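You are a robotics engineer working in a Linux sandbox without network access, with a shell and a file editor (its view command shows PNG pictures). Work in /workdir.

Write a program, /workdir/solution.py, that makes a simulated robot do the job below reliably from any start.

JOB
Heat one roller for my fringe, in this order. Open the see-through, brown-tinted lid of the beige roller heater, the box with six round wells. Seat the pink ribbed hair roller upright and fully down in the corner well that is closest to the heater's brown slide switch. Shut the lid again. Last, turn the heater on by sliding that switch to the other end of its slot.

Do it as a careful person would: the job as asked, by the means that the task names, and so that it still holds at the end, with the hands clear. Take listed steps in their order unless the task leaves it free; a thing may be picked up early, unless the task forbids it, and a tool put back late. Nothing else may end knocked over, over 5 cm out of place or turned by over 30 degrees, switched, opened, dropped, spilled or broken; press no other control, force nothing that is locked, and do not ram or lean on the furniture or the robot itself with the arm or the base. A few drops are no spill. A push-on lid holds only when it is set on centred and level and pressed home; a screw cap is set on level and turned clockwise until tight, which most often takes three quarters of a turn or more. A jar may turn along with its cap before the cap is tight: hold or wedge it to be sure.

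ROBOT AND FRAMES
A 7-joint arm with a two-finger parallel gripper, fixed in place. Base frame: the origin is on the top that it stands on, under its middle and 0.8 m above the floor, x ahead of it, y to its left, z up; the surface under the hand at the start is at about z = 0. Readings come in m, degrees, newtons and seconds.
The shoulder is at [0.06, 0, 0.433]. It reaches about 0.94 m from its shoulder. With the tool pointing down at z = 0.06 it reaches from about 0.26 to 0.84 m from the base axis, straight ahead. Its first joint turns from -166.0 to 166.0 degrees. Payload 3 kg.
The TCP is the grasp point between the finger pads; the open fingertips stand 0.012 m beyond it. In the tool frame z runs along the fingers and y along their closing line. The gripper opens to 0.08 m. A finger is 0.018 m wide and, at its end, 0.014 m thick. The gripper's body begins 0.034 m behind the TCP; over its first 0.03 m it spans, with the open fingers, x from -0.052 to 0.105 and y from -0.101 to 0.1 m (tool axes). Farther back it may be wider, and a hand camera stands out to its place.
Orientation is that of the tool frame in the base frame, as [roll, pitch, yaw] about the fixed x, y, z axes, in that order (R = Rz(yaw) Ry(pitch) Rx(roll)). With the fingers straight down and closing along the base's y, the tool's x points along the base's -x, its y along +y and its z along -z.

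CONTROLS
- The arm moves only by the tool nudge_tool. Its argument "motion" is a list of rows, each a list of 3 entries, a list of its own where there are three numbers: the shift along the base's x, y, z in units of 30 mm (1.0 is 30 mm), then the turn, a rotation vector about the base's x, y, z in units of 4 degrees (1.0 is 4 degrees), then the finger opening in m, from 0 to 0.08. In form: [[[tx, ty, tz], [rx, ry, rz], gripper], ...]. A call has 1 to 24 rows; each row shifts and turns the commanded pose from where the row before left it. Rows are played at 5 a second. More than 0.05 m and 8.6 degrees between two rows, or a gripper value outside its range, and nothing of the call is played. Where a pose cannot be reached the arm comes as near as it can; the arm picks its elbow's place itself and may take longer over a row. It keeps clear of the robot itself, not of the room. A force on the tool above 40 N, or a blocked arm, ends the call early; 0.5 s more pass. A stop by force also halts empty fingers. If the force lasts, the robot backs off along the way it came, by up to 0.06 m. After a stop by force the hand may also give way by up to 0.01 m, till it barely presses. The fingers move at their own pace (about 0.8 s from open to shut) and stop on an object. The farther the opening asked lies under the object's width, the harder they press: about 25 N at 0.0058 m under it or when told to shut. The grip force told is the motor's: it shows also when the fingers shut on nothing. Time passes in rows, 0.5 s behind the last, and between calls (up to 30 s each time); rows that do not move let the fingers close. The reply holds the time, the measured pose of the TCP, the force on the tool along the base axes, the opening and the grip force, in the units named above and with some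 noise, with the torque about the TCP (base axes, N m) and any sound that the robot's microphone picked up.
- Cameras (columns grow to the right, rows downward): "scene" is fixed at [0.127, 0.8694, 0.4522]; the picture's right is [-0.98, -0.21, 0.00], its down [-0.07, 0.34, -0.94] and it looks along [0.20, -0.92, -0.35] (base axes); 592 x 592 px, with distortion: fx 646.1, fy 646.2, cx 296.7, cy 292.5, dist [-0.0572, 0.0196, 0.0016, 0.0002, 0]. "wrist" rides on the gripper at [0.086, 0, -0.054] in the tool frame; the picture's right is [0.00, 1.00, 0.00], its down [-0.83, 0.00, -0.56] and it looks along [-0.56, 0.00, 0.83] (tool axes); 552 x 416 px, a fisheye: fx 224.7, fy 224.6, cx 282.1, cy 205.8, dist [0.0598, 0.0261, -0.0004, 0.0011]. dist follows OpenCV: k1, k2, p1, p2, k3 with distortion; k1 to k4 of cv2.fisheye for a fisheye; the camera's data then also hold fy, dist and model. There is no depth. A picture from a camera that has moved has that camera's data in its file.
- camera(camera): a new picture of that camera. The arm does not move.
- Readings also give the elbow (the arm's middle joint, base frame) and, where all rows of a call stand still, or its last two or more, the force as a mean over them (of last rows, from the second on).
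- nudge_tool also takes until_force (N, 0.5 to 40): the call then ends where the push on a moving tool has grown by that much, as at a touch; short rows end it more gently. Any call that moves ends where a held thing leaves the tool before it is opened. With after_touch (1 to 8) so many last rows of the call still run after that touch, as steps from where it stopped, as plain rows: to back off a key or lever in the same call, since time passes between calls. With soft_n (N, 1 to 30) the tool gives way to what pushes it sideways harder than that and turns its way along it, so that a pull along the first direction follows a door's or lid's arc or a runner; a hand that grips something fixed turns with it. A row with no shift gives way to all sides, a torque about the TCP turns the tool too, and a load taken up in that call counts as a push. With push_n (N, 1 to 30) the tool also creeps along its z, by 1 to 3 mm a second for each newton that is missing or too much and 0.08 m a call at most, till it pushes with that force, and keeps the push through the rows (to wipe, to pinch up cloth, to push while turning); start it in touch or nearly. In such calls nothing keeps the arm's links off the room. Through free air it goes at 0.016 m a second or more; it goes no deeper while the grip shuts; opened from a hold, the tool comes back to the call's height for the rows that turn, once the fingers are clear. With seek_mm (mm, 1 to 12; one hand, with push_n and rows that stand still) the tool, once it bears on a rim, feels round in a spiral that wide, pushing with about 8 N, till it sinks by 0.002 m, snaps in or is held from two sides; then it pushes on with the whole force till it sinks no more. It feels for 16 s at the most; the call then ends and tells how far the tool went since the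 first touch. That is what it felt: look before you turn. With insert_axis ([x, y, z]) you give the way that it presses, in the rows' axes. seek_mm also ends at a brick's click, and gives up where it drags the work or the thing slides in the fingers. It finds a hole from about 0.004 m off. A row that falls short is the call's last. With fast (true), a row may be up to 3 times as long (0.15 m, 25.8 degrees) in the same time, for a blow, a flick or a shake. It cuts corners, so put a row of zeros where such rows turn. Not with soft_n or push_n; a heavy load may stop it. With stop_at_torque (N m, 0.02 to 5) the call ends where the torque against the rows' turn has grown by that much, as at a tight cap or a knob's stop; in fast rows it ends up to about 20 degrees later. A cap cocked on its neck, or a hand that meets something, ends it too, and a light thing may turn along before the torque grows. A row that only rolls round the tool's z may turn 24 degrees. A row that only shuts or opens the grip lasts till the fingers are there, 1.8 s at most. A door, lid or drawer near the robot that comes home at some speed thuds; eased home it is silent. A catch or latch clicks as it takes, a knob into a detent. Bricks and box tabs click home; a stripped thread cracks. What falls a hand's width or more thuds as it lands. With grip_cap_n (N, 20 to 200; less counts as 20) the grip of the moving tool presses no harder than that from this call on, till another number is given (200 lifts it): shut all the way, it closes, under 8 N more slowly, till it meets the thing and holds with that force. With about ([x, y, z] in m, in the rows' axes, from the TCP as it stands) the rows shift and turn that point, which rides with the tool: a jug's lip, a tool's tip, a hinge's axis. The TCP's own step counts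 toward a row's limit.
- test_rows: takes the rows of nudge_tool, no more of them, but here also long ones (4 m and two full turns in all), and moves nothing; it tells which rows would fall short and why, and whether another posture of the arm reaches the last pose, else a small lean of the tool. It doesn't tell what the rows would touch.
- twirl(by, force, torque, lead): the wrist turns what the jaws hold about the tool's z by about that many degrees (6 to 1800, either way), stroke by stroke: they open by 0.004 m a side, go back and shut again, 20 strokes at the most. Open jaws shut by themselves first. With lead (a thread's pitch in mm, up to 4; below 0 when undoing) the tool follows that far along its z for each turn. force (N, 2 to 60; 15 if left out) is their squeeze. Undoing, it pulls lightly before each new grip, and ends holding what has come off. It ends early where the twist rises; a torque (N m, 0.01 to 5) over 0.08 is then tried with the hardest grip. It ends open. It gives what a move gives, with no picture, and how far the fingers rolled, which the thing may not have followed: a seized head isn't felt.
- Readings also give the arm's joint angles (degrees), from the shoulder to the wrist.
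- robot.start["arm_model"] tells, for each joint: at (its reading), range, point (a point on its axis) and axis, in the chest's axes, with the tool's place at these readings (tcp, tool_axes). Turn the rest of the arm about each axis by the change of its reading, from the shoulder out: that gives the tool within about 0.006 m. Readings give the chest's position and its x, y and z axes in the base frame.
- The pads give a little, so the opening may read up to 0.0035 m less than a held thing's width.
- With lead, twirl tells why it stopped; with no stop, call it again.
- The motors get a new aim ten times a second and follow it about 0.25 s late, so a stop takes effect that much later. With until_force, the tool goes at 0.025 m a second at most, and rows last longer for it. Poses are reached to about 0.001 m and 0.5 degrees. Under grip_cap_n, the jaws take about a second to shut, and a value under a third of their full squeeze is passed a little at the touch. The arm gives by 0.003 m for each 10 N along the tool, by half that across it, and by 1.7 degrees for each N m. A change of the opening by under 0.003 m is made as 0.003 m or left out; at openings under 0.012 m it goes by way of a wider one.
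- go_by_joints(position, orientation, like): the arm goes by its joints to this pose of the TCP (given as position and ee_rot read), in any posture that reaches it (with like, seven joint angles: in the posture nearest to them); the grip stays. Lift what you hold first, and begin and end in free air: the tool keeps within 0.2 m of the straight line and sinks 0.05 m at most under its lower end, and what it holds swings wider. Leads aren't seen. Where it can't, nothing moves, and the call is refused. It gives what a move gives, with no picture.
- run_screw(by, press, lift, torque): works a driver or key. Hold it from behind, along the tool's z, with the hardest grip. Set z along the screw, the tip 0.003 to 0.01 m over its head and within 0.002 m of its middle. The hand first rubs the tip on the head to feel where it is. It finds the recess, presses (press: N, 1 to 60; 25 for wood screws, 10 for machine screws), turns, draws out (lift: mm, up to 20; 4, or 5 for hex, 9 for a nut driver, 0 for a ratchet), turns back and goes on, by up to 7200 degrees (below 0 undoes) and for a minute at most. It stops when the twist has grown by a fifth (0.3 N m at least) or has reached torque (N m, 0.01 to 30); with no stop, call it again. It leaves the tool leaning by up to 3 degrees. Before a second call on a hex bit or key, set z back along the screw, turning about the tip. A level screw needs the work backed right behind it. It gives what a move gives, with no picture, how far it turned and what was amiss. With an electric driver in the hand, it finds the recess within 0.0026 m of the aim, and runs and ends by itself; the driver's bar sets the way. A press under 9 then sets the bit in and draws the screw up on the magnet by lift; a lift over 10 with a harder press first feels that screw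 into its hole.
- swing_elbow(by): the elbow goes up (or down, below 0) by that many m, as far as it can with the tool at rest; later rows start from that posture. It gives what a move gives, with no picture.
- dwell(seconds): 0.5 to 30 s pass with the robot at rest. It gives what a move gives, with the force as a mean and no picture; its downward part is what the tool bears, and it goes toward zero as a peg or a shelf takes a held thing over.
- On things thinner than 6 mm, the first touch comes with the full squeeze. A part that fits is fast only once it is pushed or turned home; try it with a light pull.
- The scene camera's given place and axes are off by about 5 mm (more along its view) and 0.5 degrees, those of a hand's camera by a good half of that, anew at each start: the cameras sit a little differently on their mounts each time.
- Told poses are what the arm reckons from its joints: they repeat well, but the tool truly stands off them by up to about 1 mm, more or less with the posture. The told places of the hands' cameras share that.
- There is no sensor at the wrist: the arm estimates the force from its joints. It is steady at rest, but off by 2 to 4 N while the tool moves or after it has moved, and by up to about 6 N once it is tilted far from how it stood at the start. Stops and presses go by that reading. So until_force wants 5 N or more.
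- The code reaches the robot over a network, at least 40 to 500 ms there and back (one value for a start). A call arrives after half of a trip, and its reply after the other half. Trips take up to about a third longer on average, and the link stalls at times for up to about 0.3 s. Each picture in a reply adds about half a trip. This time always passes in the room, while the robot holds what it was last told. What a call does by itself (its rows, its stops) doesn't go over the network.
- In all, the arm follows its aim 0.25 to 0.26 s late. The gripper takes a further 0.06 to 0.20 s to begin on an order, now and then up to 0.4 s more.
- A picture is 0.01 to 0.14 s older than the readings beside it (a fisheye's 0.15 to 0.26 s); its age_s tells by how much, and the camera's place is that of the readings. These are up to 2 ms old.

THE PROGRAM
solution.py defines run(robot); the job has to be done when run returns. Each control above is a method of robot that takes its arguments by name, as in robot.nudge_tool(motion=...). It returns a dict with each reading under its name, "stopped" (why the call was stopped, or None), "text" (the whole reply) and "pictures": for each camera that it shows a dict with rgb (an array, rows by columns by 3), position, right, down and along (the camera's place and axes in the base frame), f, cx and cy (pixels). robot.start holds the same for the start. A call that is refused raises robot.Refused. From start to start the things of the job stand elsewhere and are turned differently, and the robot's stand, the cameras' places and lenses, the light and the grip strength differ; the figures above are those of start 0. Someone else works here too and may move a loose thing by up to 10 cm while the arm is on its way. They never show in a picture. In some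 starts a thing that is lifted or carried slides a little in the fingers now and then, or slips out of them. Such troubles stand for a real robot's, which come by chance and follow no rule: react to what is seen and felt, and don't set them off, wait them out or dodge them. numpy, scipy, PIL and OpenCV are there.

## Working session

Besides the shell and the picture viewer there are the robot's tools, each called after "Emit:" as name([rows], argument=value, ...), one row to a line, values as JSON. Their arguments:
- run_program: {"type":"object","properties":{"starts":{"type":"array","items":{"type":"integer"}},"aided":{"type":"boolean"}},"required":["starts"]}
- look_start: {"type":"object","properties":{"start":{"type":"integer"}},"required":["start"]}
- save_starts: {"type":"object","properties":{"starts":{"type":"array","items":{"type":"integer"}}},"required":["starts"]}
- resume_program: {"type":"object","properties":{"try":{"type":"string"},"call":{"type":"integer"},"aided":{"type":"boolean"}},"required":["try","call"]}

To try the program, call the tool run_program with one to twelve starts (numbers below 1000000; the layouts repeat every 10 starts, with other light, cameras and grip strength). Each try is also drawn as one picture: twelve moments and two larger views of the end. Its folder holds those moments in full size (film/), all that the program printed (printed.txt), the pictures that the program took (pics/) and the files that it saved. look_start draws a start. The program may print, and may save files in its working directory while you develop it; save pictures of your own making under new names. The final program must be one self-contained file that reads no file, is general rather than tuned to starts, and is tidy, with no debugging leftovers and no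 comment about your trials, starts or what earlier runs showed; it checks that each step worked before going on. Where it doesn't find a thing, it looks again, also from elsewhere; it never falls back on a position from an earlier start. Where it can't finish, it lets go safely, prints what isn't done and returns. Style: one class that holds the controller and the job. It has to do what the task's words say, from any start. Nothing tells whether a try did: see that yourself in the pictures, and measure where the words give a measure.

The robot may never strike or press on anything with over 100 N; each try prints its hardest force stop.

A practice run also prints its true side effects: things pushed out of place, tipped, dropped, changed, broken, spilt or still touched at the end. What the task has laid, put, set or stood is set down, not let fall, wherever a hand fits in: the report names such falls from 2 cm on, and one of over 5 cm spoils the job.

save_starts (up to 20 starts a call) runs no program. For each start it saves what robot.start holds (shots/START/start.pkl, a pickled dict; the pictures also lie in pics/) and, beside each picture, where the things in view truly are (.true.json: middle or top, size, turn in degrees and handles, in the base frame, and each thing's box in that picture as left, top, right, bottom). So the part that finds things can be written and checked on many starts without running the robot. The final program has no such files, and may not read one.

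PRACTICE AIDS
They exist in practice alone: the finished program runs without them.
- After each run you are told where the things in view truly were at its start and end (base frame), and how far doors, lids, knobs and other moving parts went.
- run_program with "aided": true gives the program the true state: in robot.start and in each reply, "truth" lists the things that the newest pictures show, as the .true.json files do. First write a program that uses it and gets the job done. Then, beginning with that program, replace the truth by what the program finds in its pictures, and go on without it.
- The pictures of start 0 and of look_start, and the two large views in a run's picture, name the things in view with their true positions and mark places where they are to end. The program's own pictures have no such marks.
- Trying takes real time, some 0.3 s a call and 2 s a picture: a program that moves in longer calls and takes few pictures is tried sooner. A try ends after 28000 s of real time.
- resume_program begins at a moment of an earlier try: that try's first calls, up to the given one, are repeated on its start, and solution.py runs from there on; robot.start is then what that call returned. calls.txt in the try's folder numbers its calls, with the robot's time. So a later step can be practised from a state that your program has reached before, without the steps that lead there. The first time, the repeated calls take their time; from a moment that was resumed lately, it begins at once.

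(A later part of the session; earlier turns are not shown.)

```bash
cd /workdir && sed -n 900,1402p job.py
```

```text
        bare = []
        for view in self.table_views[-10:]:
            tones = np.dstack([view.shade, view.warm, view.pink])
            pixels = self.pixels(view, place(self.heater, cells[cells[:, 1] < BODY[0][1]]))
            tones -= np.median(sample(tones, pixels)[sample(view.clear, pixels) > 0.99], 0)
            like = np.all((tones > (-0.7, -0.08, -0.08)) & (tones < (0.3, 0.08, 0.08)), 2)
            bare.append((view, cv2.erode(view.clear * like, np.ones((3, 3)))))
        heights, solid = np.zeros(len(cells)), np.arange(len(cells))
        for height in np.arange(0.005, 0.25, 0.01):
            points = place(self.heater, cells[solid] + height * Z)
            solid = solid[np.max([sample(mask, self.pixels(view, points)) for view, mask in bare], 0) < 0.5]
            heights[solid] = height
        own = place(inverse(self.heater) @ roller, np.outer(np.linspace(-0.025, 0.025, 6), Z))
        heights[np.linalg.norm(cells[:, None, :2] - own[:, :2], axis=2).min(1) < 0.032] = 0
        x, y = np.abs(cells[:, 0]), cells[:, 1]
        heights[(x < BODY[1][0] + 0.03) & (y > BODY[0][1] - 0.02) & (y < HINGE[1])] = 0
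        heights[(x < BODY[1][0]) & (y > BODY[0][1])] = BODY[1][2]
        heights[np.linalg.norm(cells[:, :2] - np.mean(KNOB, 0)[:2], axis=1) < 0.009] = KNOB[1][2]
        heights[(x < BODY[1][0]) & (y > HINGE[1] - 0.005)] = 0.2
        self.heights = cv2.dilate(np.float32(heights).reshape(MAP_CELLS, MAP_CELLS), np.ones((3, 3)))

    def height_at(self, points):
        return sample(self.heights, (points[:, 1::-1] - MAP_CORNER[::-1]) / MAP_CELL)

    def crowding(self, hand, opening):
        """How deep the hand at this pose dips into the height map, summed over its underside (m)."""
        points = place(inverse(self.heater) @ hand, hand_underside(opening))
        return np.clip(self.height_at(points) - points[:, 2], 0, 0.06).sum()

    # ------------------------------------------------------------------ the lid

    def hand_on_tab(self, angle, back=0.0):
        """The pose that pinches the tab's ends, or one that is drawn back from it.

        The tab turns between the pads as the lid swings; the hand leans away from the wall.
        """
        tilt = np.interp(angle, (30, 75, LID_OPEN), (0, 18, 42))
        point = place(turned(X, -angle, HINGE), TAB_HOLD) + back * place(turned(X, tilt / 2), Z)
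        return self.hand_at(point, tilt=tilt, own=PAD_PIVOT)

    def swing_lid(self, angles, rest_force, step=2.5, **options):
        """Lead the pinched tab through these angles, yielding to forces across its way.

        While the lid is steep the hand bears on it a little, so that the heater does not slide.
        """
        for start, end in zip(angles, angles[1:]):
            spoke = self.heater[:3, :3] @ unit(place(turned(X, -start, HINGE), TAB_HOLD) - HINGE)
            sideways = self.heater[:3, 0]
            strain = self.force - rest_force - 6 * spoke * (35 < (start + end) / 2 < 92)
            give = 0.0002 * (strain @ spoke) * spoke + 0.00012 * (strain @ sideways) * sideways
            shares = np.linspace(0, 1, int(np.ceil(abs(end - start) / step)) + 1)
            way = [frame(give * share) @ self.hand_on_tab(start + (end - start) * share) for share in shares]
            if not self.play(way[0], way[1:], **options) or abs(self.width - 2 * TAB[1][0]) > 0.005:
                return False
        return True

    def lid_station(self):
        """The pose from which the heater and its lid are measured."""
        return self.hand_on_tab(self.lid_angle, 0.04) if self.lid_angle < 15 else self.hand_at((0, 0.06, 0.255))

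    def look_at_lid(self):
        for _ in range(3):
            station = self.lid_station()
            self.rise(station[2, 3] - 0.03)
            self.travel(station)
            angle = self.measure_lid(self.track_heater())
            if angle is not None:
                self.lid_angle = min(angle, LID_OPEN)
                return
            self.lid_angle = LID_OPEN if self.lid_angle < 15 else 0.0
            self.rise(CRUISE)
        raise RuntimeError("the lid could not be measured")

    def move_lid(self, goal):
        """Take the lid by its tab, swing it to the goal angle and let go of it."""
        start = self.lid_angle if self.lid_angle > 1.5 else 0
        hold = self.hand_on_tab(start)
        self.travel(self.hand_on_tab(start, 0.05), self.hand_on_tab(start, 0.024), step=0.015)
        self.move(hold, step=0.003, until_force=8)
        if np.linalg.norm(difference(self.tool, hold)[0]) < 0.004:
            if not self.state["stopped"]:
                self.trim(hold)
            rest_force = self.force
            self.set_jaws(0)
            if abs(self.width - 2 * TAB[1][0]) < 0.004:
                marks = [a for a in LID_STAGES if min(start, goal) + 2 < a < max(start, goal) - 2]
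                marks = [start] + marks[::1 if goal > start else -1]
                if self.swing_lid(marks, rest_force):
                    self.swing_lid([marks[-1], goal - 1.5], rest_force, step=0.25, until_force=12)
                offset = place(inverse(self.heater), place(self.tool, PAD_PIVOT)) - HINGE
                rest = TAB_HOLD - HINGE
                self.lid_angle = max(0.0, np.degrees(np.arctan2(*offset[1:]) - np.arctan2(*rest[1:])))
        self.set_jaws(0.062)
        back = self.hand_on_tab(self.lid_angle, 0.04) @ inverse(self.hand_on_tab(self.lid_angle))
        self.move(back @ self.tool, step=0.01)

    def lid_arc(self, goal):
        """The poses of the hand as it comes to the tab, swings the lid to the goal angle and draws back."""
        arc = [self.hand_on_tab(angle) for angle in np.linspace(self.lid_angle, goal, 8)]
        return [self.hand_on_tab(self.lid_angle, 0.05), *arc, self.hand_on_tab(goal, 0.04)]

    def set_lid(self, goal, tolerance):
        """Swing the lid until it is seen to stand at the goal angle."""
        self.opening = 0.062
        self.limber(self.lid_station(), *self.lid_arc(goal))
        for attempt in range(4):
            self.look_at_lid()
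            if abs(self.lid_angle - goal) < tolerance:
                return
            if attempt < 3:
                self.limber(*self.lid_arc(goal))
                self.move_lid(goal)
        raise RuntimeError(f"the lid stays at {self.lid_angle:.0f} degrees")

    def open_lid(self):
        self.set_lid(LID_OPEN, 15)

    def shut_lid(self):
        self.set_lid(0, 0.8)

    # ------------------------------------------------------------------ the roller

    @property
    def well(self):
        """The middle of the rim of the corner well that is closest to the switch."""
        corners = WELLS[np.abs(WELLS[:, 0]) > 0.03]
        return corners[np.argmin(np.linalg.norm(corners - np.mean(KNOB, 0), axis=1))]

    def in_heater(self, pose):
        return place(inverse(self.heater), pose[:3, 3])

    def scan(self, near):
        """Views of the table from four sides of a place in the heater's frame, taken from over all things."""
        stations = []
        for x, y in ((0, 0.09), (-0.1, 0), (0.1, 0), (0, -0.08)):
            station = self.hand_at((near[0] + x, min(near[1] + y, 0.06), CRUISE), yaw=self.easy_yaw / 2)
            distance = np.linalg.norm(station[:2, 3])
            station[:2, 3] *= np.clip(distance, 0.41, 0.72) / distance
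            stations.append(station)
        self.opening = WIDE
        self.limber(raised(self.tool, CRUISE), *stations)
        self.rise(CRUISE)
        views = []
        for index, station in enumerate(stations):
            self.limber(*stations[index:])
            self.glide(station)
            views.append(self.look())
        self.table_views += views
        return views

    def find_roller(self, near):
        """The roller's pose, measured from round about it; the search begins near a place."""
        places = [near, *(other for other in SEARCH_PLACES if other is not near), near]
        while places:
            near = places.pop(0)
            middle = place(self.heater, (*near[:2], 0))
            views = self.scan(near)
            roller = self.locate_roller(views, middle)
            if roller is None:
                roller = self.locate_roller([self.look(), self.look("scene")] + views[1:3], middle)
            elif np.linalg.norm(self.in_heater(roller)[:2] - near[:2]) < 0.07 or not places:
                self.map_heights(roller)
                return roller
            if roller is not None and places:
                places = [self.in_heater(roller)] + places[:-1]
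        raise RuntimeError("the roller was not found")

    def is_seated(self, roller):
        offset = self.in_heater(roller) - (*self.well[:2], WELL_FLOOR + ROLLER_HALF)
        return np.linalg.norm(offset[:2]) < 0.008 and abs(offset[2]) < 0.004 and slant(roller[:3, 2]) < 12

    def leaning_grip(self, roller):
        """The pose that takes a lying roller from its cap's side, so that the hand can stand it up."""
        pose = inverse(self.heater) @ roller
        centre, axis = pose[:3, 3], pose[:3, 2]
        return self.hand_at(centre + LEANING_HOLD * axis, tilt=min(0, 45 - np.degrees(np.arccos(axis[2]))),
                            yaw=np.degrees(np.arctan2(-axis[0], axis[1])), own=(0.003, 0, 0.002))

    def grips(self, roller):
        """The ways to take the roller: the tool's pose, the width that it grips and what speaks against it.

        Where a lying roller leaves no room for a leaning hand, it is taken from above,
        by its sides or by its ends, to be laid down elsewhere.
        """
        pose = inverse(self.heater) @ roller
        centre, axis = pose[:3, 3], pose[:3, 2]
        thick, long = 2 * ROLLER_RADIUS, 2 * ROLLER_HALF
        if slant(axis) < 15:
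            return [(self.hand_at(centre + UPRIGHT_HOLD * Z, yaw=yaw), thick, abs(yaw) / 2000)
                    for yaw in range(-60, 226, 15)]
        yaw = np.degrees(np.arctan2(-axis[0], axis[1]))
        ways = [(self.leaning_grip(roller), thick, 0.0)] * bool(axis[2] > -0.25)
        for turn, tilt, height in grid((0, 180), (0, -25), (0.004, 0.008)):
            against = 0.04 - tilt / 500 + 5 * height
            ways += [(self.hand_at(centre + shift * axis + height * Z, tilt, yaw + turn), thick,
                      against + 2 * abs(shift)) for shift in (0, -0.018, 0.018)]
            ways += [(self.hand_at(centre + shift * np.cross(axis, Z) + height * Z, tilt, yaw + turn + 90), long,
                      against + 0.06 + 5 * abs(shift)) for shift in (0, -0.007, 0.007) if slant(axis) > 80]
        return [(hand, span, against + self.twist_of(hand)) for hand, span, against in ways]

    def way_down(self, hand):
        """The poses by which the hand comes down to a grip from over all things."""
        return [raised(self.upright(hand), CRUISE), raised(hand, CRUISE), frame(0.055 * Z) @ hand]

    def choose_grip(self, roller):
        """Set the jaws and the elbow for the least crowded grip that the arm can make, and give its pose."""
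        options = []
        for hand, span, against in self.grips(roller):
            against += sum(np.allclose(hand[:3, 3], other[:3, 3], atol=0.008) and np.allclose(hand, other, atol=0.3)
                           for other in self.failed_grips)
            cost, opening = min((self.crowding(hand, opening) + span - opening, opening)
                                for opening in (min(span + gap, WIDE) for gap in (0.014, 0.028)))
            options.append((cost + against, hand, span, opening))
        for _, hand, self.span, self.opening in sorted(options, key=lambda option: option[0])[:20]:
            if self.limber(*self.way_down(hand), hand, least=2) and self.can_follow(*self.way_down(hand), hand):
                return hand
        raise RuntimeError("the roller is out of the hand's reach")

    def pick_roller(self, roller):
        """Take hold of the roller and lift it; gives its pose in the hand, or None."""
        hand = self.choose_grip(roller)
        self.travel(*self.way_down(hand))
        seen, share = self.fit_roller([self.look()], roller, (0.002, 0.002, 0.002, 0.03, 0.03))
        if share < GOOD_FIT or np.linalg.norm(seen[:3, 3] - roller[:3, 3]) > 0.008:
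            self.failed_grips.append(hand)
            return None
        hand = frame(seen[:3, 3] - roller[:3, 3]) @ hand
        self.trim(frame(0.055 * Z) @ hand)
        self.feel_down(hand, 0.004)
        if self.tool[2, 3] < hand[2, 3] + 0.005:
            self.trim(frame(max(0.0, self.tool[2, 3] - hand[2, 3] - 0.001) * Z) @ hand)
            self.set_jaws(0, 40)
            self.taken_at = self.tool
        if not self.holding:
            self.failed_grips.append(hand)
        elif self.carry(frame(0.015 * Z) @ self.tool, step=0.005):
            held = inverse(self.taken_at) @ seen
            if self.can_stand(held):
                held = self.roller_in_hand(self.look(), held)
            if held is not None:
                return held
        self.let_go()
        return None

    @property
    def holding(self):
        return self.opening == 0 and self.taken_at is not None and abs(self.width - self.span) < 0.006

    def carry(self, *poses, step=0.02):
        """Move with the roller; False if it has left the fingers."""
        for _ in range(3):
            self.glide(*poses, step=step)
            if not self.holding or (self.state["stopped"] and self.dropped()):
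                self.taken_at = None
                return False
            if np.linalg.norm(difference(self.tool, poses[-1])[0]) < 0.004:
                return True
            poses = poses[-1:]
        raise RuntimeError("the roller could not be carried to its place")

    def carry_along(self, *poses, then=()):
        """Carry the roller from pose to pose, with the elbow set for the rest of the way and for what then follows."""
        for index, pose in enumerate(poses):
            self.limber(*poses[index:], *then)
            if not self.carry(pose):
                return False
        return True

    def dropped(self):
        self.set_jaws(0, 40)
        return not self.holding

    def feel_down(self, goal, step):
        """Go down to the goal, or until something bears the hand."""
        for _ in range(4):
            height = self.tool[2, 3]
            if self.move(goal, step=step, until_force=7) or height - self.tool[2, 3] < 0.0015:
                return

    def let_go(self):
        """Open the fingers; a held roller is first set down, where it was taken if the arm gets there."""
        if self.holding:
            self.failed_grips.append(self.taken_at)
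            near = np.linalg.norm(difference(self.tool, self.taken_at)[0][:2]) < 0.01
            lifted = raised(self.tool, 0.145)
            over = frame((lifted[2, 3] - self.taken_at[2, 3]) * Z) @ self.taken_at
            if not near and self.limber(lifted, over, self.taken_at, least=0):
                self.move(lifted, over, step=0.02)
            self.feel_down(frame((self.taken_at[2, 3] - self.tool[2, 3]) * Z) @ self.tool, 0.004)
        self.release()

    def release(self):
        if self.opening == 0:
            self.set_jaws(min(WIDE, max(self.width, self.span) + 0.016))
        self.taken_at = None
        self.move(frame(0.045 * Z) @ self.tool, step=0.01)

    @staticmethod
    def lean_of(held):
        """How far the held roller's foot points from the fingers' direction toward the camera (degrees)."""
        return np.degrees(np.arctan2(-held[0, 2], -held[2, 2]))

    def can_stand(self, held):
        """Whether the roller is held so that the hand can stand it in a well."""
        return abs(held[1, 2]) < 0.3 and -20 < self.lean_of(held) < 58

    def hand_for_roller(self, held, foot):
        """The tool's pose that has the held roller upright with its foot at a point of the heater's frame."""
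        return self.hand_at(foot, tilt=self.lean_of(held), own=place(held, -ROLLER_HALF * Z))

    def lay_down(self, held):
        """Lay the held roller where a leaning hand has room to take it; gives that place."""
        level = turned(X, -90) @ turned(Z, 90 - np.degrees(np.arctan2(held[2, 1], held[2, 0])))

        def lying(x, y, yaw):
            return self.heater @ frame((x, y, ROLLER_RADIUS - 0.003)) @ turned(Z, yaw) @ level

        def drawbacks(spot):
            roller = lying(*spot)
            laying, taking = roller @ inverse(held), self.leaning_grip(roller)
            ground = spot * (1, 1, 0) + grid((-0.04, 0, 0.04), (-0.04, 0, 0.04), [0])
            return (self.crowding(taking, WIDE) + self.crowding(laying, WIDE) + 20 * self.height_at(ground).sum()
                    + 0.3 * abs(np.linalg.norm(roller[:2, 3]) - 0.52) + 0.2 * np.hypot(spot[0], spot[1] + 0.15)
                    + abs(self.yaw_of(taking) - self.easy_yaw / 2) / 1000 + self.twist_of(laying))

        spot = min(grid(np.arange(-0.18, 0.1, 0.03), np.arange(-0.33, -0.15, 0.03), range(0, 360, 30)), key=drawbacks)
        hand = lying(*spot) @ inverse(held)
        for height in (0.11, CRUISE):
            lifted = raised(self.tool, height)
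            over = frame((lifted[2, 3] - hand[2, 3]) * Z) @ hand
            way = [frame(over[:3, 3] - lifted[:3, 3]) @ lifted, over, frame(0.012 * Z) @ hand]
            if all(self.crowding(pose, self.width) < 0.05 for pose in between(lifted, way[:2], 0.01)):
                break
        if self.carry(lifted) and self.carry_along(*way, then=[hand]):
            self.feel_down(hand, 0.002)
        self.release()
        return spot[:2]

    def bring_to_well(self, held):
        """Carry the roller to the heater's front, stand it up and bring it over its well."""
        foot = self.in_heater(self.tool @ held @ frame(-ROLLER_HALF * Z))
        height = BODY[1][2] + 0.03
        lifted = frame(max(0.0, height - foot[2]) * Z) @ self.tool
        front = np.array([np.clip(foot[0], -0.03, self.well[0]), np.clip(foot[1], -0.16, -0.06), height])
        if self.lean_of(held) > 20:
            way = [self.hand_at(front + 0.055 * Z, yaw=yaw) for yaw in (self.yaw_of(self.tool), 0)]
        else:
            way = [frame(self.heater[:3, :3] @ (front - foot) * (1, 1, 0)) @ lifted]
        way += [self.hand_for_roller(held, point) for point in (front, (*self.well[:2], height))]
        seated = self.hand_for_roller(held, (*self.well[:2], WELL_FLOOR))
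        return self.carry(lifted) and self.carry_along(*way, then=[seated])

    def aim_at_well(self, held, height):
        """Measure the roller in the hand and the heater, and set the foot at a height over the well."""
        view = self.look()
        held = self.roller_in_hand(view, held)
        if held is None:
            return None
        rims = np.concatenate([ring_edge(end * (ROLLER_HALF + 0.002), ROLLER_RADIUS + 0.002, 16) for end in (Z, -Z)])
        self.mask_out(view, self.pixels(view, place(self.tool @ held, rims[:, 0])))
        self.track_heater(view)
        goal = self.hand_for_roller(held, self.well + height * Z)
        if not self.carry(frame(max(0.0, self.tool[2, 3] - goal[2, 3]) * Z) @ goal, goal, step=0.008):
            return None
        self.trim(goal)
        return held

    def insert_roller(self, held):
        """Lower the roller into its well, and let go of it only once it is well inside."""
        for offset in ((0, 0), (0, 0), (0, 0.002), (0, -0.002), (0.002, 0), (-0.002, 0)):
            for height in (0.014, 0.006):
                held = self.aim_at_well(held, height)
                if held is None:
                    return
            foot = np.add(self.well[:2], offset)
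            self.trim(self.hand_for_roller(held, (*foot, self.well[2] + 0.006)))
            self.feel_down(self.hand_for_roller(held, (*foot, WELL_FLOOR - 0.004)), 0.002)
            if not self.holding or self.in_heater(self.tool @ held @ frame(-ROLLER_HALF * Z))[2] < WELL_FLOOR + 0.011:
                self.release()
                return
            if not self.carry(frame(0.02 * Z) @ self.tool, step=0.008):
                return

    def seen_seated(self):
        """Look from above whether the roller stands on its well's floor."""
        views = []
        for x in (0.06, -0.01):
            self.travel(self.hand_at((x, -0.035, 0.17)))
            views.append(self.look())
        self.track_heater(views[-1])
        pose, share = self.fit_roller(views, self.heater @ frame((*self.well[:2], WELL_FLOOR + ROLLER_HALF)), LOOSE)
        return share > GOOD_FIT and self.is_seated(pose)

    def seat_roller(self):
        """Find, take and insert the roller, anew after each slip or miss, until it is seen in its well."""
        near = SEARCH_PLACES[0]
        for _ in range(9):
            roller = self.find_roller(near)
            if self.is_seated(roller):
                return
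            near = self.in_heater(roller)
            held = self.pick_roller(roller)
            if held is None:
                continue
            if not self.can_stand(held):
                near = self.lay_down(held)
                continue
            if self.bring_to_well(held):
                self.insert_roller(held)
            near = self.in_heater(self.tool)
            if self.holding:
                near = self.in_heater(self.taken_at)
                self.let_go()
                continue
            self.rise(0.15)
            self.travel(self.upright(self.tool))
            if np.linalg.norm(near[:2] - self.well[:2]) < 0.06 and self.seen_seated():
                return
        raise RuntimeError("the roller could not be seated")

    # ------------------------------------------------------------------ the switch

    def hand_on_knob(self, slide, clearance=0.0):
        point = np.mean(KNOB, 0) * (1, 1, 0) + (slide, 0, BODY[1][2] + 0.0052)
        return self.hand_at(point, tilt=12, own=(PAD_TIP + clearance) * Z)

    def slide_knob(self, slide, press):
        """Pinch the knob and slide it over, bearing down on it by press (m) so that the heater stays put."""
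        self.travel(self.hand_on_knob(slide, 0.02), step=0.015)
        self.trim(self.hand_on_knob(slide, 0.02))
        if self.move(self.hand_on_knob(slide), step=0.002, until_force=7):
            self.set_jaws(0, 30)
            if abs(self.width - (KNOB[1][0] - KNOB[0][0])) < 0.004:
                sense = np.sign(self.knob_goal - slide)
                start = self.hand_on_knob(slide)
                end, eased = (self.hand_on_knob(self.knob_goal + sense * beyond) for beyond in (0.0035, 0.0015))
                self.play(start, [frame(-press * Z) @ start])
                self.play(start, between(start, [end], 0.002))
                self.play(end, [frame(press * Z) @ eased])
        self.set_jaws(0.032)
        self.move(self.tool @ frame(-0.03 * Z), step=0.01)

    def switch_on(self):
        """Slide the knob until it is seen at the end of its slot where it did not stand at first."""
        self.opening = 0.032
        self.rise(0.16)
        self.limber(self.hand_on_knob(0, 0.07), self.hand_on_knob(0), self.hand_on_knob(KNOB_TRAVEL))
        for attempt in range(4):
            self.travel(self.hand_on_knob(KNOB_TRAVEL / 2, 0.07 + 0.005 * attempt))
            slide = self.measure_knob(self.track_heater())
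            if slide is None:
                continue
            if self.knob_goal is None:
                self.knob_goal = KNOB_TRAVEL if slide < KNOB_TRAVEL / 2 else 0.0
            if abs(slide - self.knob_goal) < max(0.0006, 0.0004 * attempt):
                return
            self.slide_knob(np.clip(slide, 0, KNOB_TRAVEL), 0.0025 + 0.001 * attempt)
        raise RuntimeError("the switch was not seen at the other end of its slot")

    # ------------------------------------------------------------------ the job

    def back_off(self):
        """Let go of whatever the fingers hold, and rise clear of the work."""
        try:
            if self.holding:
                self.let_go()
            else:
                self.set_jaws(min(WIDE, self.width + 0.02))
                self.move(self.tool @ frame(-0.04 * Z), step=0.01)
            self.rise(CRUISE)
        except (RuntimeError, self.robot.Refused) as trouble:
            print(f"The hand could not be drawn clear: {trouble}.")

    def accomplish(self, step):
        """Do a step, beginning it anew if it fails; True if it is done."""
        for _ in range(3):
            try:
                step()
                return True
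            except (RuntimeError, self.robot.Refused) as trouble:
                print(f"Trouble: {trouble}.")
                self.back_off()
        return False

    def finish(self):
        """See that the lid is still shut, and take the hand away."""
        self.shut_lid()
        self.opening = WIDE
        self.travel(self.hand_at((0.02, -0.08, 0.22)))

    def run(self):
        steps = [("find the heater", self.find_heater), ("open the lid", self.open_lid),
                 ("seat the roller", self.seat_roller), ("shut the lid", self.shut_lid),
                 ("switch the heater on", self.switch_on), ("check the lid and withdraw", self.finish)]
        for index, (_, step) in enumerate(steps):
            if not self.accomplish(step):
                print(f"Not done: {', '.join(name for name, _ in steps[index:])}.")
                return
        print("Done: the roller is in its well, the lid is shut and the heater is on.")


def run(robot):
    RollerHeaterJob(robot).run()
```

```bash
cd /workdir && ls runs | tail -20 && cat runs/018_start2035/printed.txt | head -30 && sed -n 1,400p runs/018_start2035/trace.txt | tail -130 | cut -c1-230
```

```text
016_start109
016_start110
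016_start111
016_start112
017_start32
017_start34
017_start36
017_start38
018_start2013
018_start2024
018_start2035
018_start2046
018_start2057
018_start2068
018_start2079
018_start2080
018_start2091
018_start2102
018_start2113
018_start2127
Trouble: the arm does not reach a pose that it needs.
The hand could not be drawn clear: the arm does not reach a pose that it needs.
Trouble: the arm does not reach a pose that it needs.
The hand could not be drawn clear: the arm does not reach a pose that it needs.
Trouble: the arm does not reach a pose that it needs.
The hand could not be drawn clear: the arm does not reach a pose that it needs.
Not done: seat the roller, shut the lid, switch the heater on, check the lid and withdraw.
fit_roller [0.1s] ('c [0.3554 0.6187 0.0167] ax [ 0.278  0.96  -0.02 ] ', 1.0)
  #103 144s [-0.2599 -0.2888  0.0755] F [-0.  0.  0.] w 0.06 0 q [63 55  2 89 -2 36 -8]     
  #104 148s [-0.2599 -0.2879  0.0203] F [ 1.  0. -0.] w 0.06 0 q [63 63  2 84 -2 33 -8]   {'until_force': 7}  
  #105 149s [-0.2606 -0.2895  0.0204] F [1. 0. 0.] w 0.06 0 q [63 63  2 84 -3 33 -8]     
  #106 149s [-0.2597 -0.2879  0.0205] F [ 1. -0.  0.] w 0.06 0 q [63 63  2 84 -3 33 -8]     
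  #107 151s [-0.2596 -0.2879  0.0203] F [1. 0. 0.] w 0.0312 25 q [63 63  2 84 -3 33 -8]   {'grip_cap_n': 40}  
  #108 153s [-0.2598 -0.2882  0.0363] F [ 1.  0. -1.] w 0.0312 26 q [63 60  2 86 -3 34 -8]     
pick_roller [0.9s] c [-0.0008  0.0002  0.004 ] ax [-1.     0.001  0.018]
  #109 157s [-0.2595 -0.2881  0.2751] F [ 1. -1. -0.] w 0.0312 26 q [62 33  3 94 -2 52 -8]     
limber [0.1s] True
  #110 160s [-0.0295 -0.2109  0.2742] F [ 0. -0.  0.] w 0.0312 26 q [ 60  -2   5 148   0  34  -9]     
limber [0.1s] True
  #111 164s [-0.0299 -0.2112  0.2739] F [0. 0. 1.] w 0.0312 26 q [ 56  -2  10 148  -1  34  81]     
limber [0.0s] True
  #112 167s [-0.0295 -0.2105  0.0299] F [2. 1. 1.] w 0.0312 26 q [ 65  40  -1 139  -8   1  87]     
  #113 169s [-0.0293 -0.2105  0.0209] F [1. 0. 1.] w 0.0312 26 q [ 66  42  -2 138  -8   0  87]   {'until_force': 7} {'stopped in row 7': "the force on the tool changed by as much as was asked; the commanded pose now lies on the ro
  #114 171s [-0.0295 -0.2104  0.0205] F [ 1. -0.  0.] w 0.0312 26 q [ 66  42  -2 138  -8  -1  87]   {'until_force': 7} {'stopped in row 2': "the force on the tool changed by as much as was asked; the commanded pose now lies on the
  #115 172s [-0.0295 -0.2104  0.0205] F [ 1. -0.  0.] w 0.0483 0 q [ 66  42  -2 138  -8  -1  87]   {'grip_cap_n': 25}  
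  #116 174s [-0.0291 -0.21    0.0652] F [1. 1. 0.] w 0.0483 0 q [ 65  34  -1 142  -7   4  86]     
lay_down [1.9s] [-0.03 -0.21]
limber [0.1s] True
  #117 176s [-0.0286 -0.2101  0.2755] F [-0.  0.  0.] w 0.0801 0 q [ 62  -3   4 148  -2  34  82]     
limber [0.1s] True
  #118 177s [-0.0299 -0.1198  0.2746] F [ 0. -0.  0.] w 0.0801 0 q [ 56  -6  -3 152  -1  34  60]     
limber [0.0s] True
  #121 180s [-0.1311 -0.2107  0.2751] F [1. 1. 0.] w 0.0801 0 q [ 59  11   2 129  -1  40  69]     
limber [0.0s] True
  #124 184s [ 0.0358 -0.22    0.2752] F [-0. -0.  1.] w 0.0801 0 q [ 63 -12   7 158   2  33  75]     
limber [0.0s] True
  #127 187s [-0.0299 -0.2901  0.2751] F [1. 0. 1.] w 0.0801 0 q [ 63   2  11 142  -1  36  81]     
fit_roller [0.3s] ('c [0.249  0.4008 0.0147] ax [-0.965  0.261  0.007] ', 0.96)
fit_roller [0.4s] ('c [0.2491 0.4008 0.0149] ax [ 0.966 -0.259 -0.005] ', 0.96)
locate_roller [1.5s] c [0.2491 0.4008 0.0149] ax [ 0.966 -0.259 -0.005]
map_heights [0.3s] 
limber [0.1s] True
can_follow [0.0s] True
choose_grip [0.1s] (np.float64(29.87777186493156), 45, 0.060399999999999995, np.float64(0.009438254657614378))
  #131 194s [-0.0412 -0.1928  0.0683] F [ 2. -0. -0.] w 0.06 0 q [ 51  40  -1 124  54  54  18]     
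fit_roller [0.1s] ('c [0.2488 0.4009 0.0161] ax [ 0.964 -0.262  0.032] ', 0.97)
  #134 197s [-0.0408 -0.1932  0.0701] F [ 1. -0. -1.] w 0.06 0 q [ 51  40  -1 124  54  54  18]     
  #135 200s [-0.0404 -0.1932  0.0197] F [ 1.  0. -0.] w 0.06 0 q [ 50  48   1 120  56  51  15]   {'until_force': 7} {'stopped in row 14': "the force on the tool changed by as much as was asked; the commanded pose now lies on the r
  #136 202s [-0.041  -0.1937  0.0179] F [ 2. -0.  1.] w 0.06 0 q [ 50  48   1 119  56  50  15]   {'until_force': 7} {'stopped in row 2': "the force on the tool changed by as much as was asked; the commanded pose now lies on the ro
  #137 203s [-0.0408 -0.194   0.018 ] F [ 0. -2.  3.] w 0.06 0 q [ 50  48   1 119  56  51  15]   {'until_force': 7} {'stopped in row 1': "the force on the tool changed by as much as was asked; the commanded pose now lies on the ro
  #138 204s [-0.0408 -0.1937  0.0182] F [ 0. -3.  3.] w 0.06 0 q [ 50  48   1 120  56  50  15]     
  #139 205s [-0.0405 -0.194   0.0178] F [ 2. -3.  5.] w 0.06 0 q [ 50  48   1 119  55  51  16]     
  #140 206s [-0.0401 -0.1937  0.0171] F [ 1. -3.  8.] w 0.0318 26 q [ 50  48   1 119  55  51  16]   {'grip_cap_n': 40}  
  #141 207s [-0.0405 -0.1918  0.0314] F [ 1. -0. -2.] w 0.0318 27 q [ 49  46   1 121  55  52  15]     
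fit_roller [0.1s] ('c [0.2498 0.3993 0.0306] ax [ 0.966 -0.256 -0.017] ', 0.81)
fit_roller [0.1s] ('c [0.2498 0.3993 0.0306] ax [ 0.966 -0.256 -0.018] ', 0.81)
roller_in_hand [0.9s] c [ 0.0134 -0.0001  0.0146] ax [-0.708 -0.001 -0.706]
pick_roller [1.4s] c [ 0.0134 -0.0001  0.0146] ax [-0.708 -0.001 -0.706]
  #144 211s [-0.0395 -0.192   0.0854] F [ 1. -1. -2.] w 0.0318 26 q [ 50  38   0 126  53  54  18]     
  #145 212s [-0.0391 -0.1924  0.085 ] F [ 2.  0. -1.] w 0.0318 26 q [ 66  39 -16 125  62  62  13]   {'like': array([ 69.,  40., -19., 124.,  64.,  64.,  13.])}  
  #146 214s [-0.0392 -0.1918  0.0853] F [ 2.  1. -1.] w 0.0318 26 q [ 77  42 -27 124  68  68  11]   {'like': array([ 79.,  43., -29., 124.,  69.,  70.,  11.])}  
limber [0.2s] True
  #147 216s [-0.0139 -0.1599  0.1417] F [-1. -0.  1.] w 0.0318 26 q [111  26 -42 148  53  21  35]     
limber [0.1s] True
  #148 218s [-0.0133 -0.1604  0.1407] F [0. 0. 0.] w 0.0318 27 q [116  28 -46 147  59  23  62]     
limber [0.1s] True
  #149 220s [-0.0137 -0.1613  0.1398] F [-1.  1.  0.] w 0.0318 26 q [131  40 -54 143   8  31 116]    {'out of reach, approached as far as the arm can': "row 6 (row 6: the arm would meet the robot's body; short by 0.0 m and 6.0 deg
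limber [0.1s] True
  #150 222s [ 0.0243 -0.0858  0.1394] F [-2.  1. -1.] w 0.0318 27 q [132  41 -58 154   1  24 118]    {'out of reach, approached as far as the arm can': "row 5 (row 5: the arm would meet the robot's body; short by 0.008 m and 1.0 d
limber [0.0s] True
LOWMARGIN 1
  #151 223s [ 0.0309 -0.0734  0.1401] F [-3.  2. -1.] w 0.0318 26 q [133  42 -59 155   1  22 118]    {'out of reach, approached as far as the arm can': "row 2 (row 2: the arm would meet the robot's body; short by 0.016 m and 1.0 d
limber [0.0s] True
LOWMARGIN 1
  #152 225s [ 0.0624 -0.0137  0.1402] F [-2.  2. -0.] w 0.0318 26 q [132  46 -60 162   0  16 118]     
fit_roller [0.1s] ('c [0.3228 0.196  0.1204] ax [ 0.006 -0.002  1.   ] ', 0.9)
fit_roller [0.1s] ('c [0.3228 0.196  0.1204] ax [ 0.007 -0.004  1.   ] ', 0.91)
roller_in_hand [0.9s] c [ 0.0134 -0.0001  0.0147] ax [-0.712 -0.    -0.702]
fit_heater [0.0s] True  [[14, 24], [124, 182]] at [ 0.3766  0.23   -0.0008]
limber [0.0s] True
LOWMARGIN 0
  #155 228s [ 0.061  -0.0135  0.1201] F [-1.  2.  1.] w 0.0318 26 q [130  51 -54 160   9  14 114]     
  #156 229s [ 0.0623 -0.0135  0.1211] F [-1.  2.  0.] w 0.0318 26 q [130  51 -54 160  10  14 113]     
  #157 230s [ 0.061  -0.0141  0.1207] F [-1.  2. -0.] w 0.0318 26 q [131  52 -54 160  14  14 110]     
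fit_roller [0.1s] ('c [0.3236 0.1961 0.1   ] ax [0.004 0.001 1.   ] ', 0.91)
fit_roller [0.1s] ('c [0.3236 0.1961 0.1   ] ax [0.005 0.    1.   ] ', 0.93)
roller_in_hand [0.9s] c [ 0.0134 -0.0001  0.0147] ax [-0.71   0.    -0.704]
fit_heater [0.0s] True  [[14, 24], [92, 153]] at [ 0.3763  0.2298 -0.0006]
  #160 234s [ 0.0609 -0.0133  0.1125] F [-1.  2.  0.] w 0.0318 26 q [130  53 -52 159  18  13 108]     
  #161 235s [ 0.0623 -0.0135  0.1123] F [-1.  2.  0.] w 0.0318 26 q [130  54 -51 159  18  14 108]     
  #162 235s [ 0.0613 -0.0136  0.1133] F [-1.  2. -0.] w 0.0318 26 q [131  54 -51 159  20  14 106]     
  #163 236s [ 0.0615 -0.0138  0.1119] F [-2.  2. -0.] w 0.0318 26 q [130  54 -51 159  20  13 106]     
  #164 237s [ 0.0612 -0.0138  0.113 ] F [-2.  2. -0.] w 0.0318 26 q [131  54 -51 159  20  14 106]     
  #165 241s [ 0.0609 -0.0135  0.0826] F [-2.  2.  0.] w 0.0318 26 q [128  60 -45 155  30  12 101]   {'until_force': 7} {'stopped in row 17': "the force on the tool changed by as much as was asked; the commanded pose now lies on th
  #166 243s [ 0.0611 -0.0133  0.0826] F [-2.  2.  0.] w 0.0318 26 q [129  60 -45 155  34  13  99]   {'until_force': 7} {'stopped in row 2': "the force on the tool changed by as much as was asked; the commanded pose now lies on the
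  #167 244s [ 0.0611 -0.0133  0.0826] F [-2.  2. -0.] w 0.048 0 q [129  60 -45 155  34  13  99]   {'grip_cap_n': 25}  
  #168 246s [ 0.0607 -0.0139  0.1267] F [-1.  2. -1.] w 0.048 0 q [131  50 -56 161  10  14 112]     
  #169 247s [ 0.0607 -0.0139  0.1266] F [-1.  2. -0.] w 0.048 0 q [131  50 -56 161  10  14 112]    {'out of reach, approached as far as the arm can': "row 1 (row 1: the arm would meet the robot's body; short by 0.024 m and 0.0 deg
  #170 248s [ 0.0607 -0.0139  0.1266] F [-1.  2. -1.] w 0.048 0 q [131  50 -56 161  10  14 112]    {'out of reach, approached as far as the arm can': "row 1 (row 1: the arm would meet the robot's body; short by 0.024 m and 0.0 deg
  #171 249s [ 0.0607 -0.0139  0.1266] F [-1.  2. -0.] w 0.0678 0 q [131  50 -56 161  10  14 112]   {'grip_cap_n': 25}  
  #172 250s [ 0.0607 -0.0139  0.1266] F [-1.  2. -0.] w 0.0678 0 q [131  50 -56 161  10  14 112]    {'out of reach, approached as far as the arm can': "row 1 (row 1: the arm would meet the robot's body; short by 0.01 m and 0.0 deg
limber [0.0s] True
LOWMARGIN 3
  #173 251s [ 0.0607 -0.0139  0.1266] F [-1.  2. -1.] w 0.0678 0 q [131  50 -56 161  10  14 112]    {'out of reach, approached as far as the arm can': "row 1 (row 1: the arm would meet the robot's body; short by 0.024 m and 0.0 de
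limber [0.0s] True
LOWMARGIN 3
  #174 252s [ 0.0607 -0.0139  0.1266] F [-1.  2. -1.] w 0.0678 0 q [131  50 -56 161  10  14 112]    {'out of reach, approached as far as the arm can': "row 1 (row 1: the arm would meet the robot's body; short by 0.024 m and 0.0 de
limber [0.1s] True
limber [0.0s] True
LOWMARGIN 3
  #175 253s [ 0.0618 -0.0134  0.1267] F [-2.  2. -1.] w 0.0798 0 q [131  50 -56 161  10  14 112]    {'out of reach, approached as far as the arm can': "row 1 (row 1: the arm would meet the robot's body; short by 0.024 m and 0.0 de
limber [0.0s] True
LOWMARGIN 3
  #176 254s [ 0.0618 -0.0134  0.1267] F [-2.  2. -1.] w 0.0798 0 q [131  50 -56 161  10  14 112]    {'out of reach, approached as far as the arm can': "row 1 (row 1: the arm would meet the robot's body; short by 0.025 m and 0.0 de
  #177 255s [ 0.0618 -0.0134  0.1267] F [-2.  2. -1.] w 0.0798 0 q [131  50 -56 161  10  14 112]   {'grip_cap_n': 25}  
  #178 256s [ 0.0618 -0.0134  0.1267] F [-2.  2. -1.] w 0.0798 0 q [131  50 -56 161  10  14 112]    {'out of reach, approached as far as the arm can': "row 1 (row 1: the arm would meet the robot's body; short by 0.01 m and 0.0 deg
limber [0.0s] True
LOWMARGIN 3
  #179 257s [ 0.0618 -0.0134  0.1267] F [-2.  2. -1.] w 0.0798 0 q [131  50 -56 161  10  14 112]    {'out of reach, approached as far as the arm can': "row 1 (row 1: the arm would meet the robot's body; short by 0.024 m and 0.0 de
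limber [0.0s] True
LOWMARGIN 3
  #180 258s [ 0.0618 -0.0134  0.1267] F [-2.  2. -1.] w 0.0798 0 q [131  50 -56 161  10  14 112]    {'out of reach, approached as far as the arm can': "row 1 (row 1: the arm would meet the robot's body; short by 0.024 m and 0.0 de
limber [0.1s] True
limber [0.0s] True
LOWMARGIN 3
  #181 259s [ 0.0618 -0.0134  0.1267] F [-2.  2. -1.] w 0.0798 0 q [131  50 -56 161  10  14 112]    {'out of reach, approached as far as the arm can': "row 1 (row 1: the arm would meet the robot's body; short by 0.024 m and 0.0 de
limber [0.0s] True
LOWMARGIN 3
  #182 260s [ 0.0618 -0.0134  0.1267] F [-2.  2. -1.] w 0.0798 0 q [131  50 -56 161  10  14 112]    {'out of reach, approached as far as the arm can': "row 1 (row 1: the arm would meet the robot's body; short by 0.024 m and 0.0 de
  #183 261s [ 0.0618 -0.0134  0.1267] F [-2.  2. -1.] w 0.0798 0 q [131  50 -56 161  10  14 112]   {'grip_cap_n': 25}  
  #184 262s [ 0.0618 -0.0134  0.1267] F [-2.  2. -1.] w 0.0798 0 q [131  50 -56 161  10  14 112]    {'out of reach, approached as far as the arm can': "row 1 (row 1: the arm would meet the robot's body; short by 0.01 m and 0.0 deg
limber [0.0s] True
LOWMARGIN 3
  #185 262s [ 0.0618 -0.0134  0.1267] F [-2.  2. -1.] w 0.0798 0 q [131  50 -56 161  10  14 112]    {'out of reach, approached as far as the arm can': "row 1 (row 1: the arm would meet the robot's body; short by 0.024 m and 0.0 de
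limber [0.0s] True
LOWMARGIN 3
  #186 263s [ 0.0618 -0.0134  0.1267] F [-2.  2. -1.] w 0.0798 0 q [131  50 -56 161  10  14 112]    {'out of reach, approached as far as the arm can': "row 1 (row 1: the arm would meet the robot's body; short by 0.024 m and 0.0 de
```

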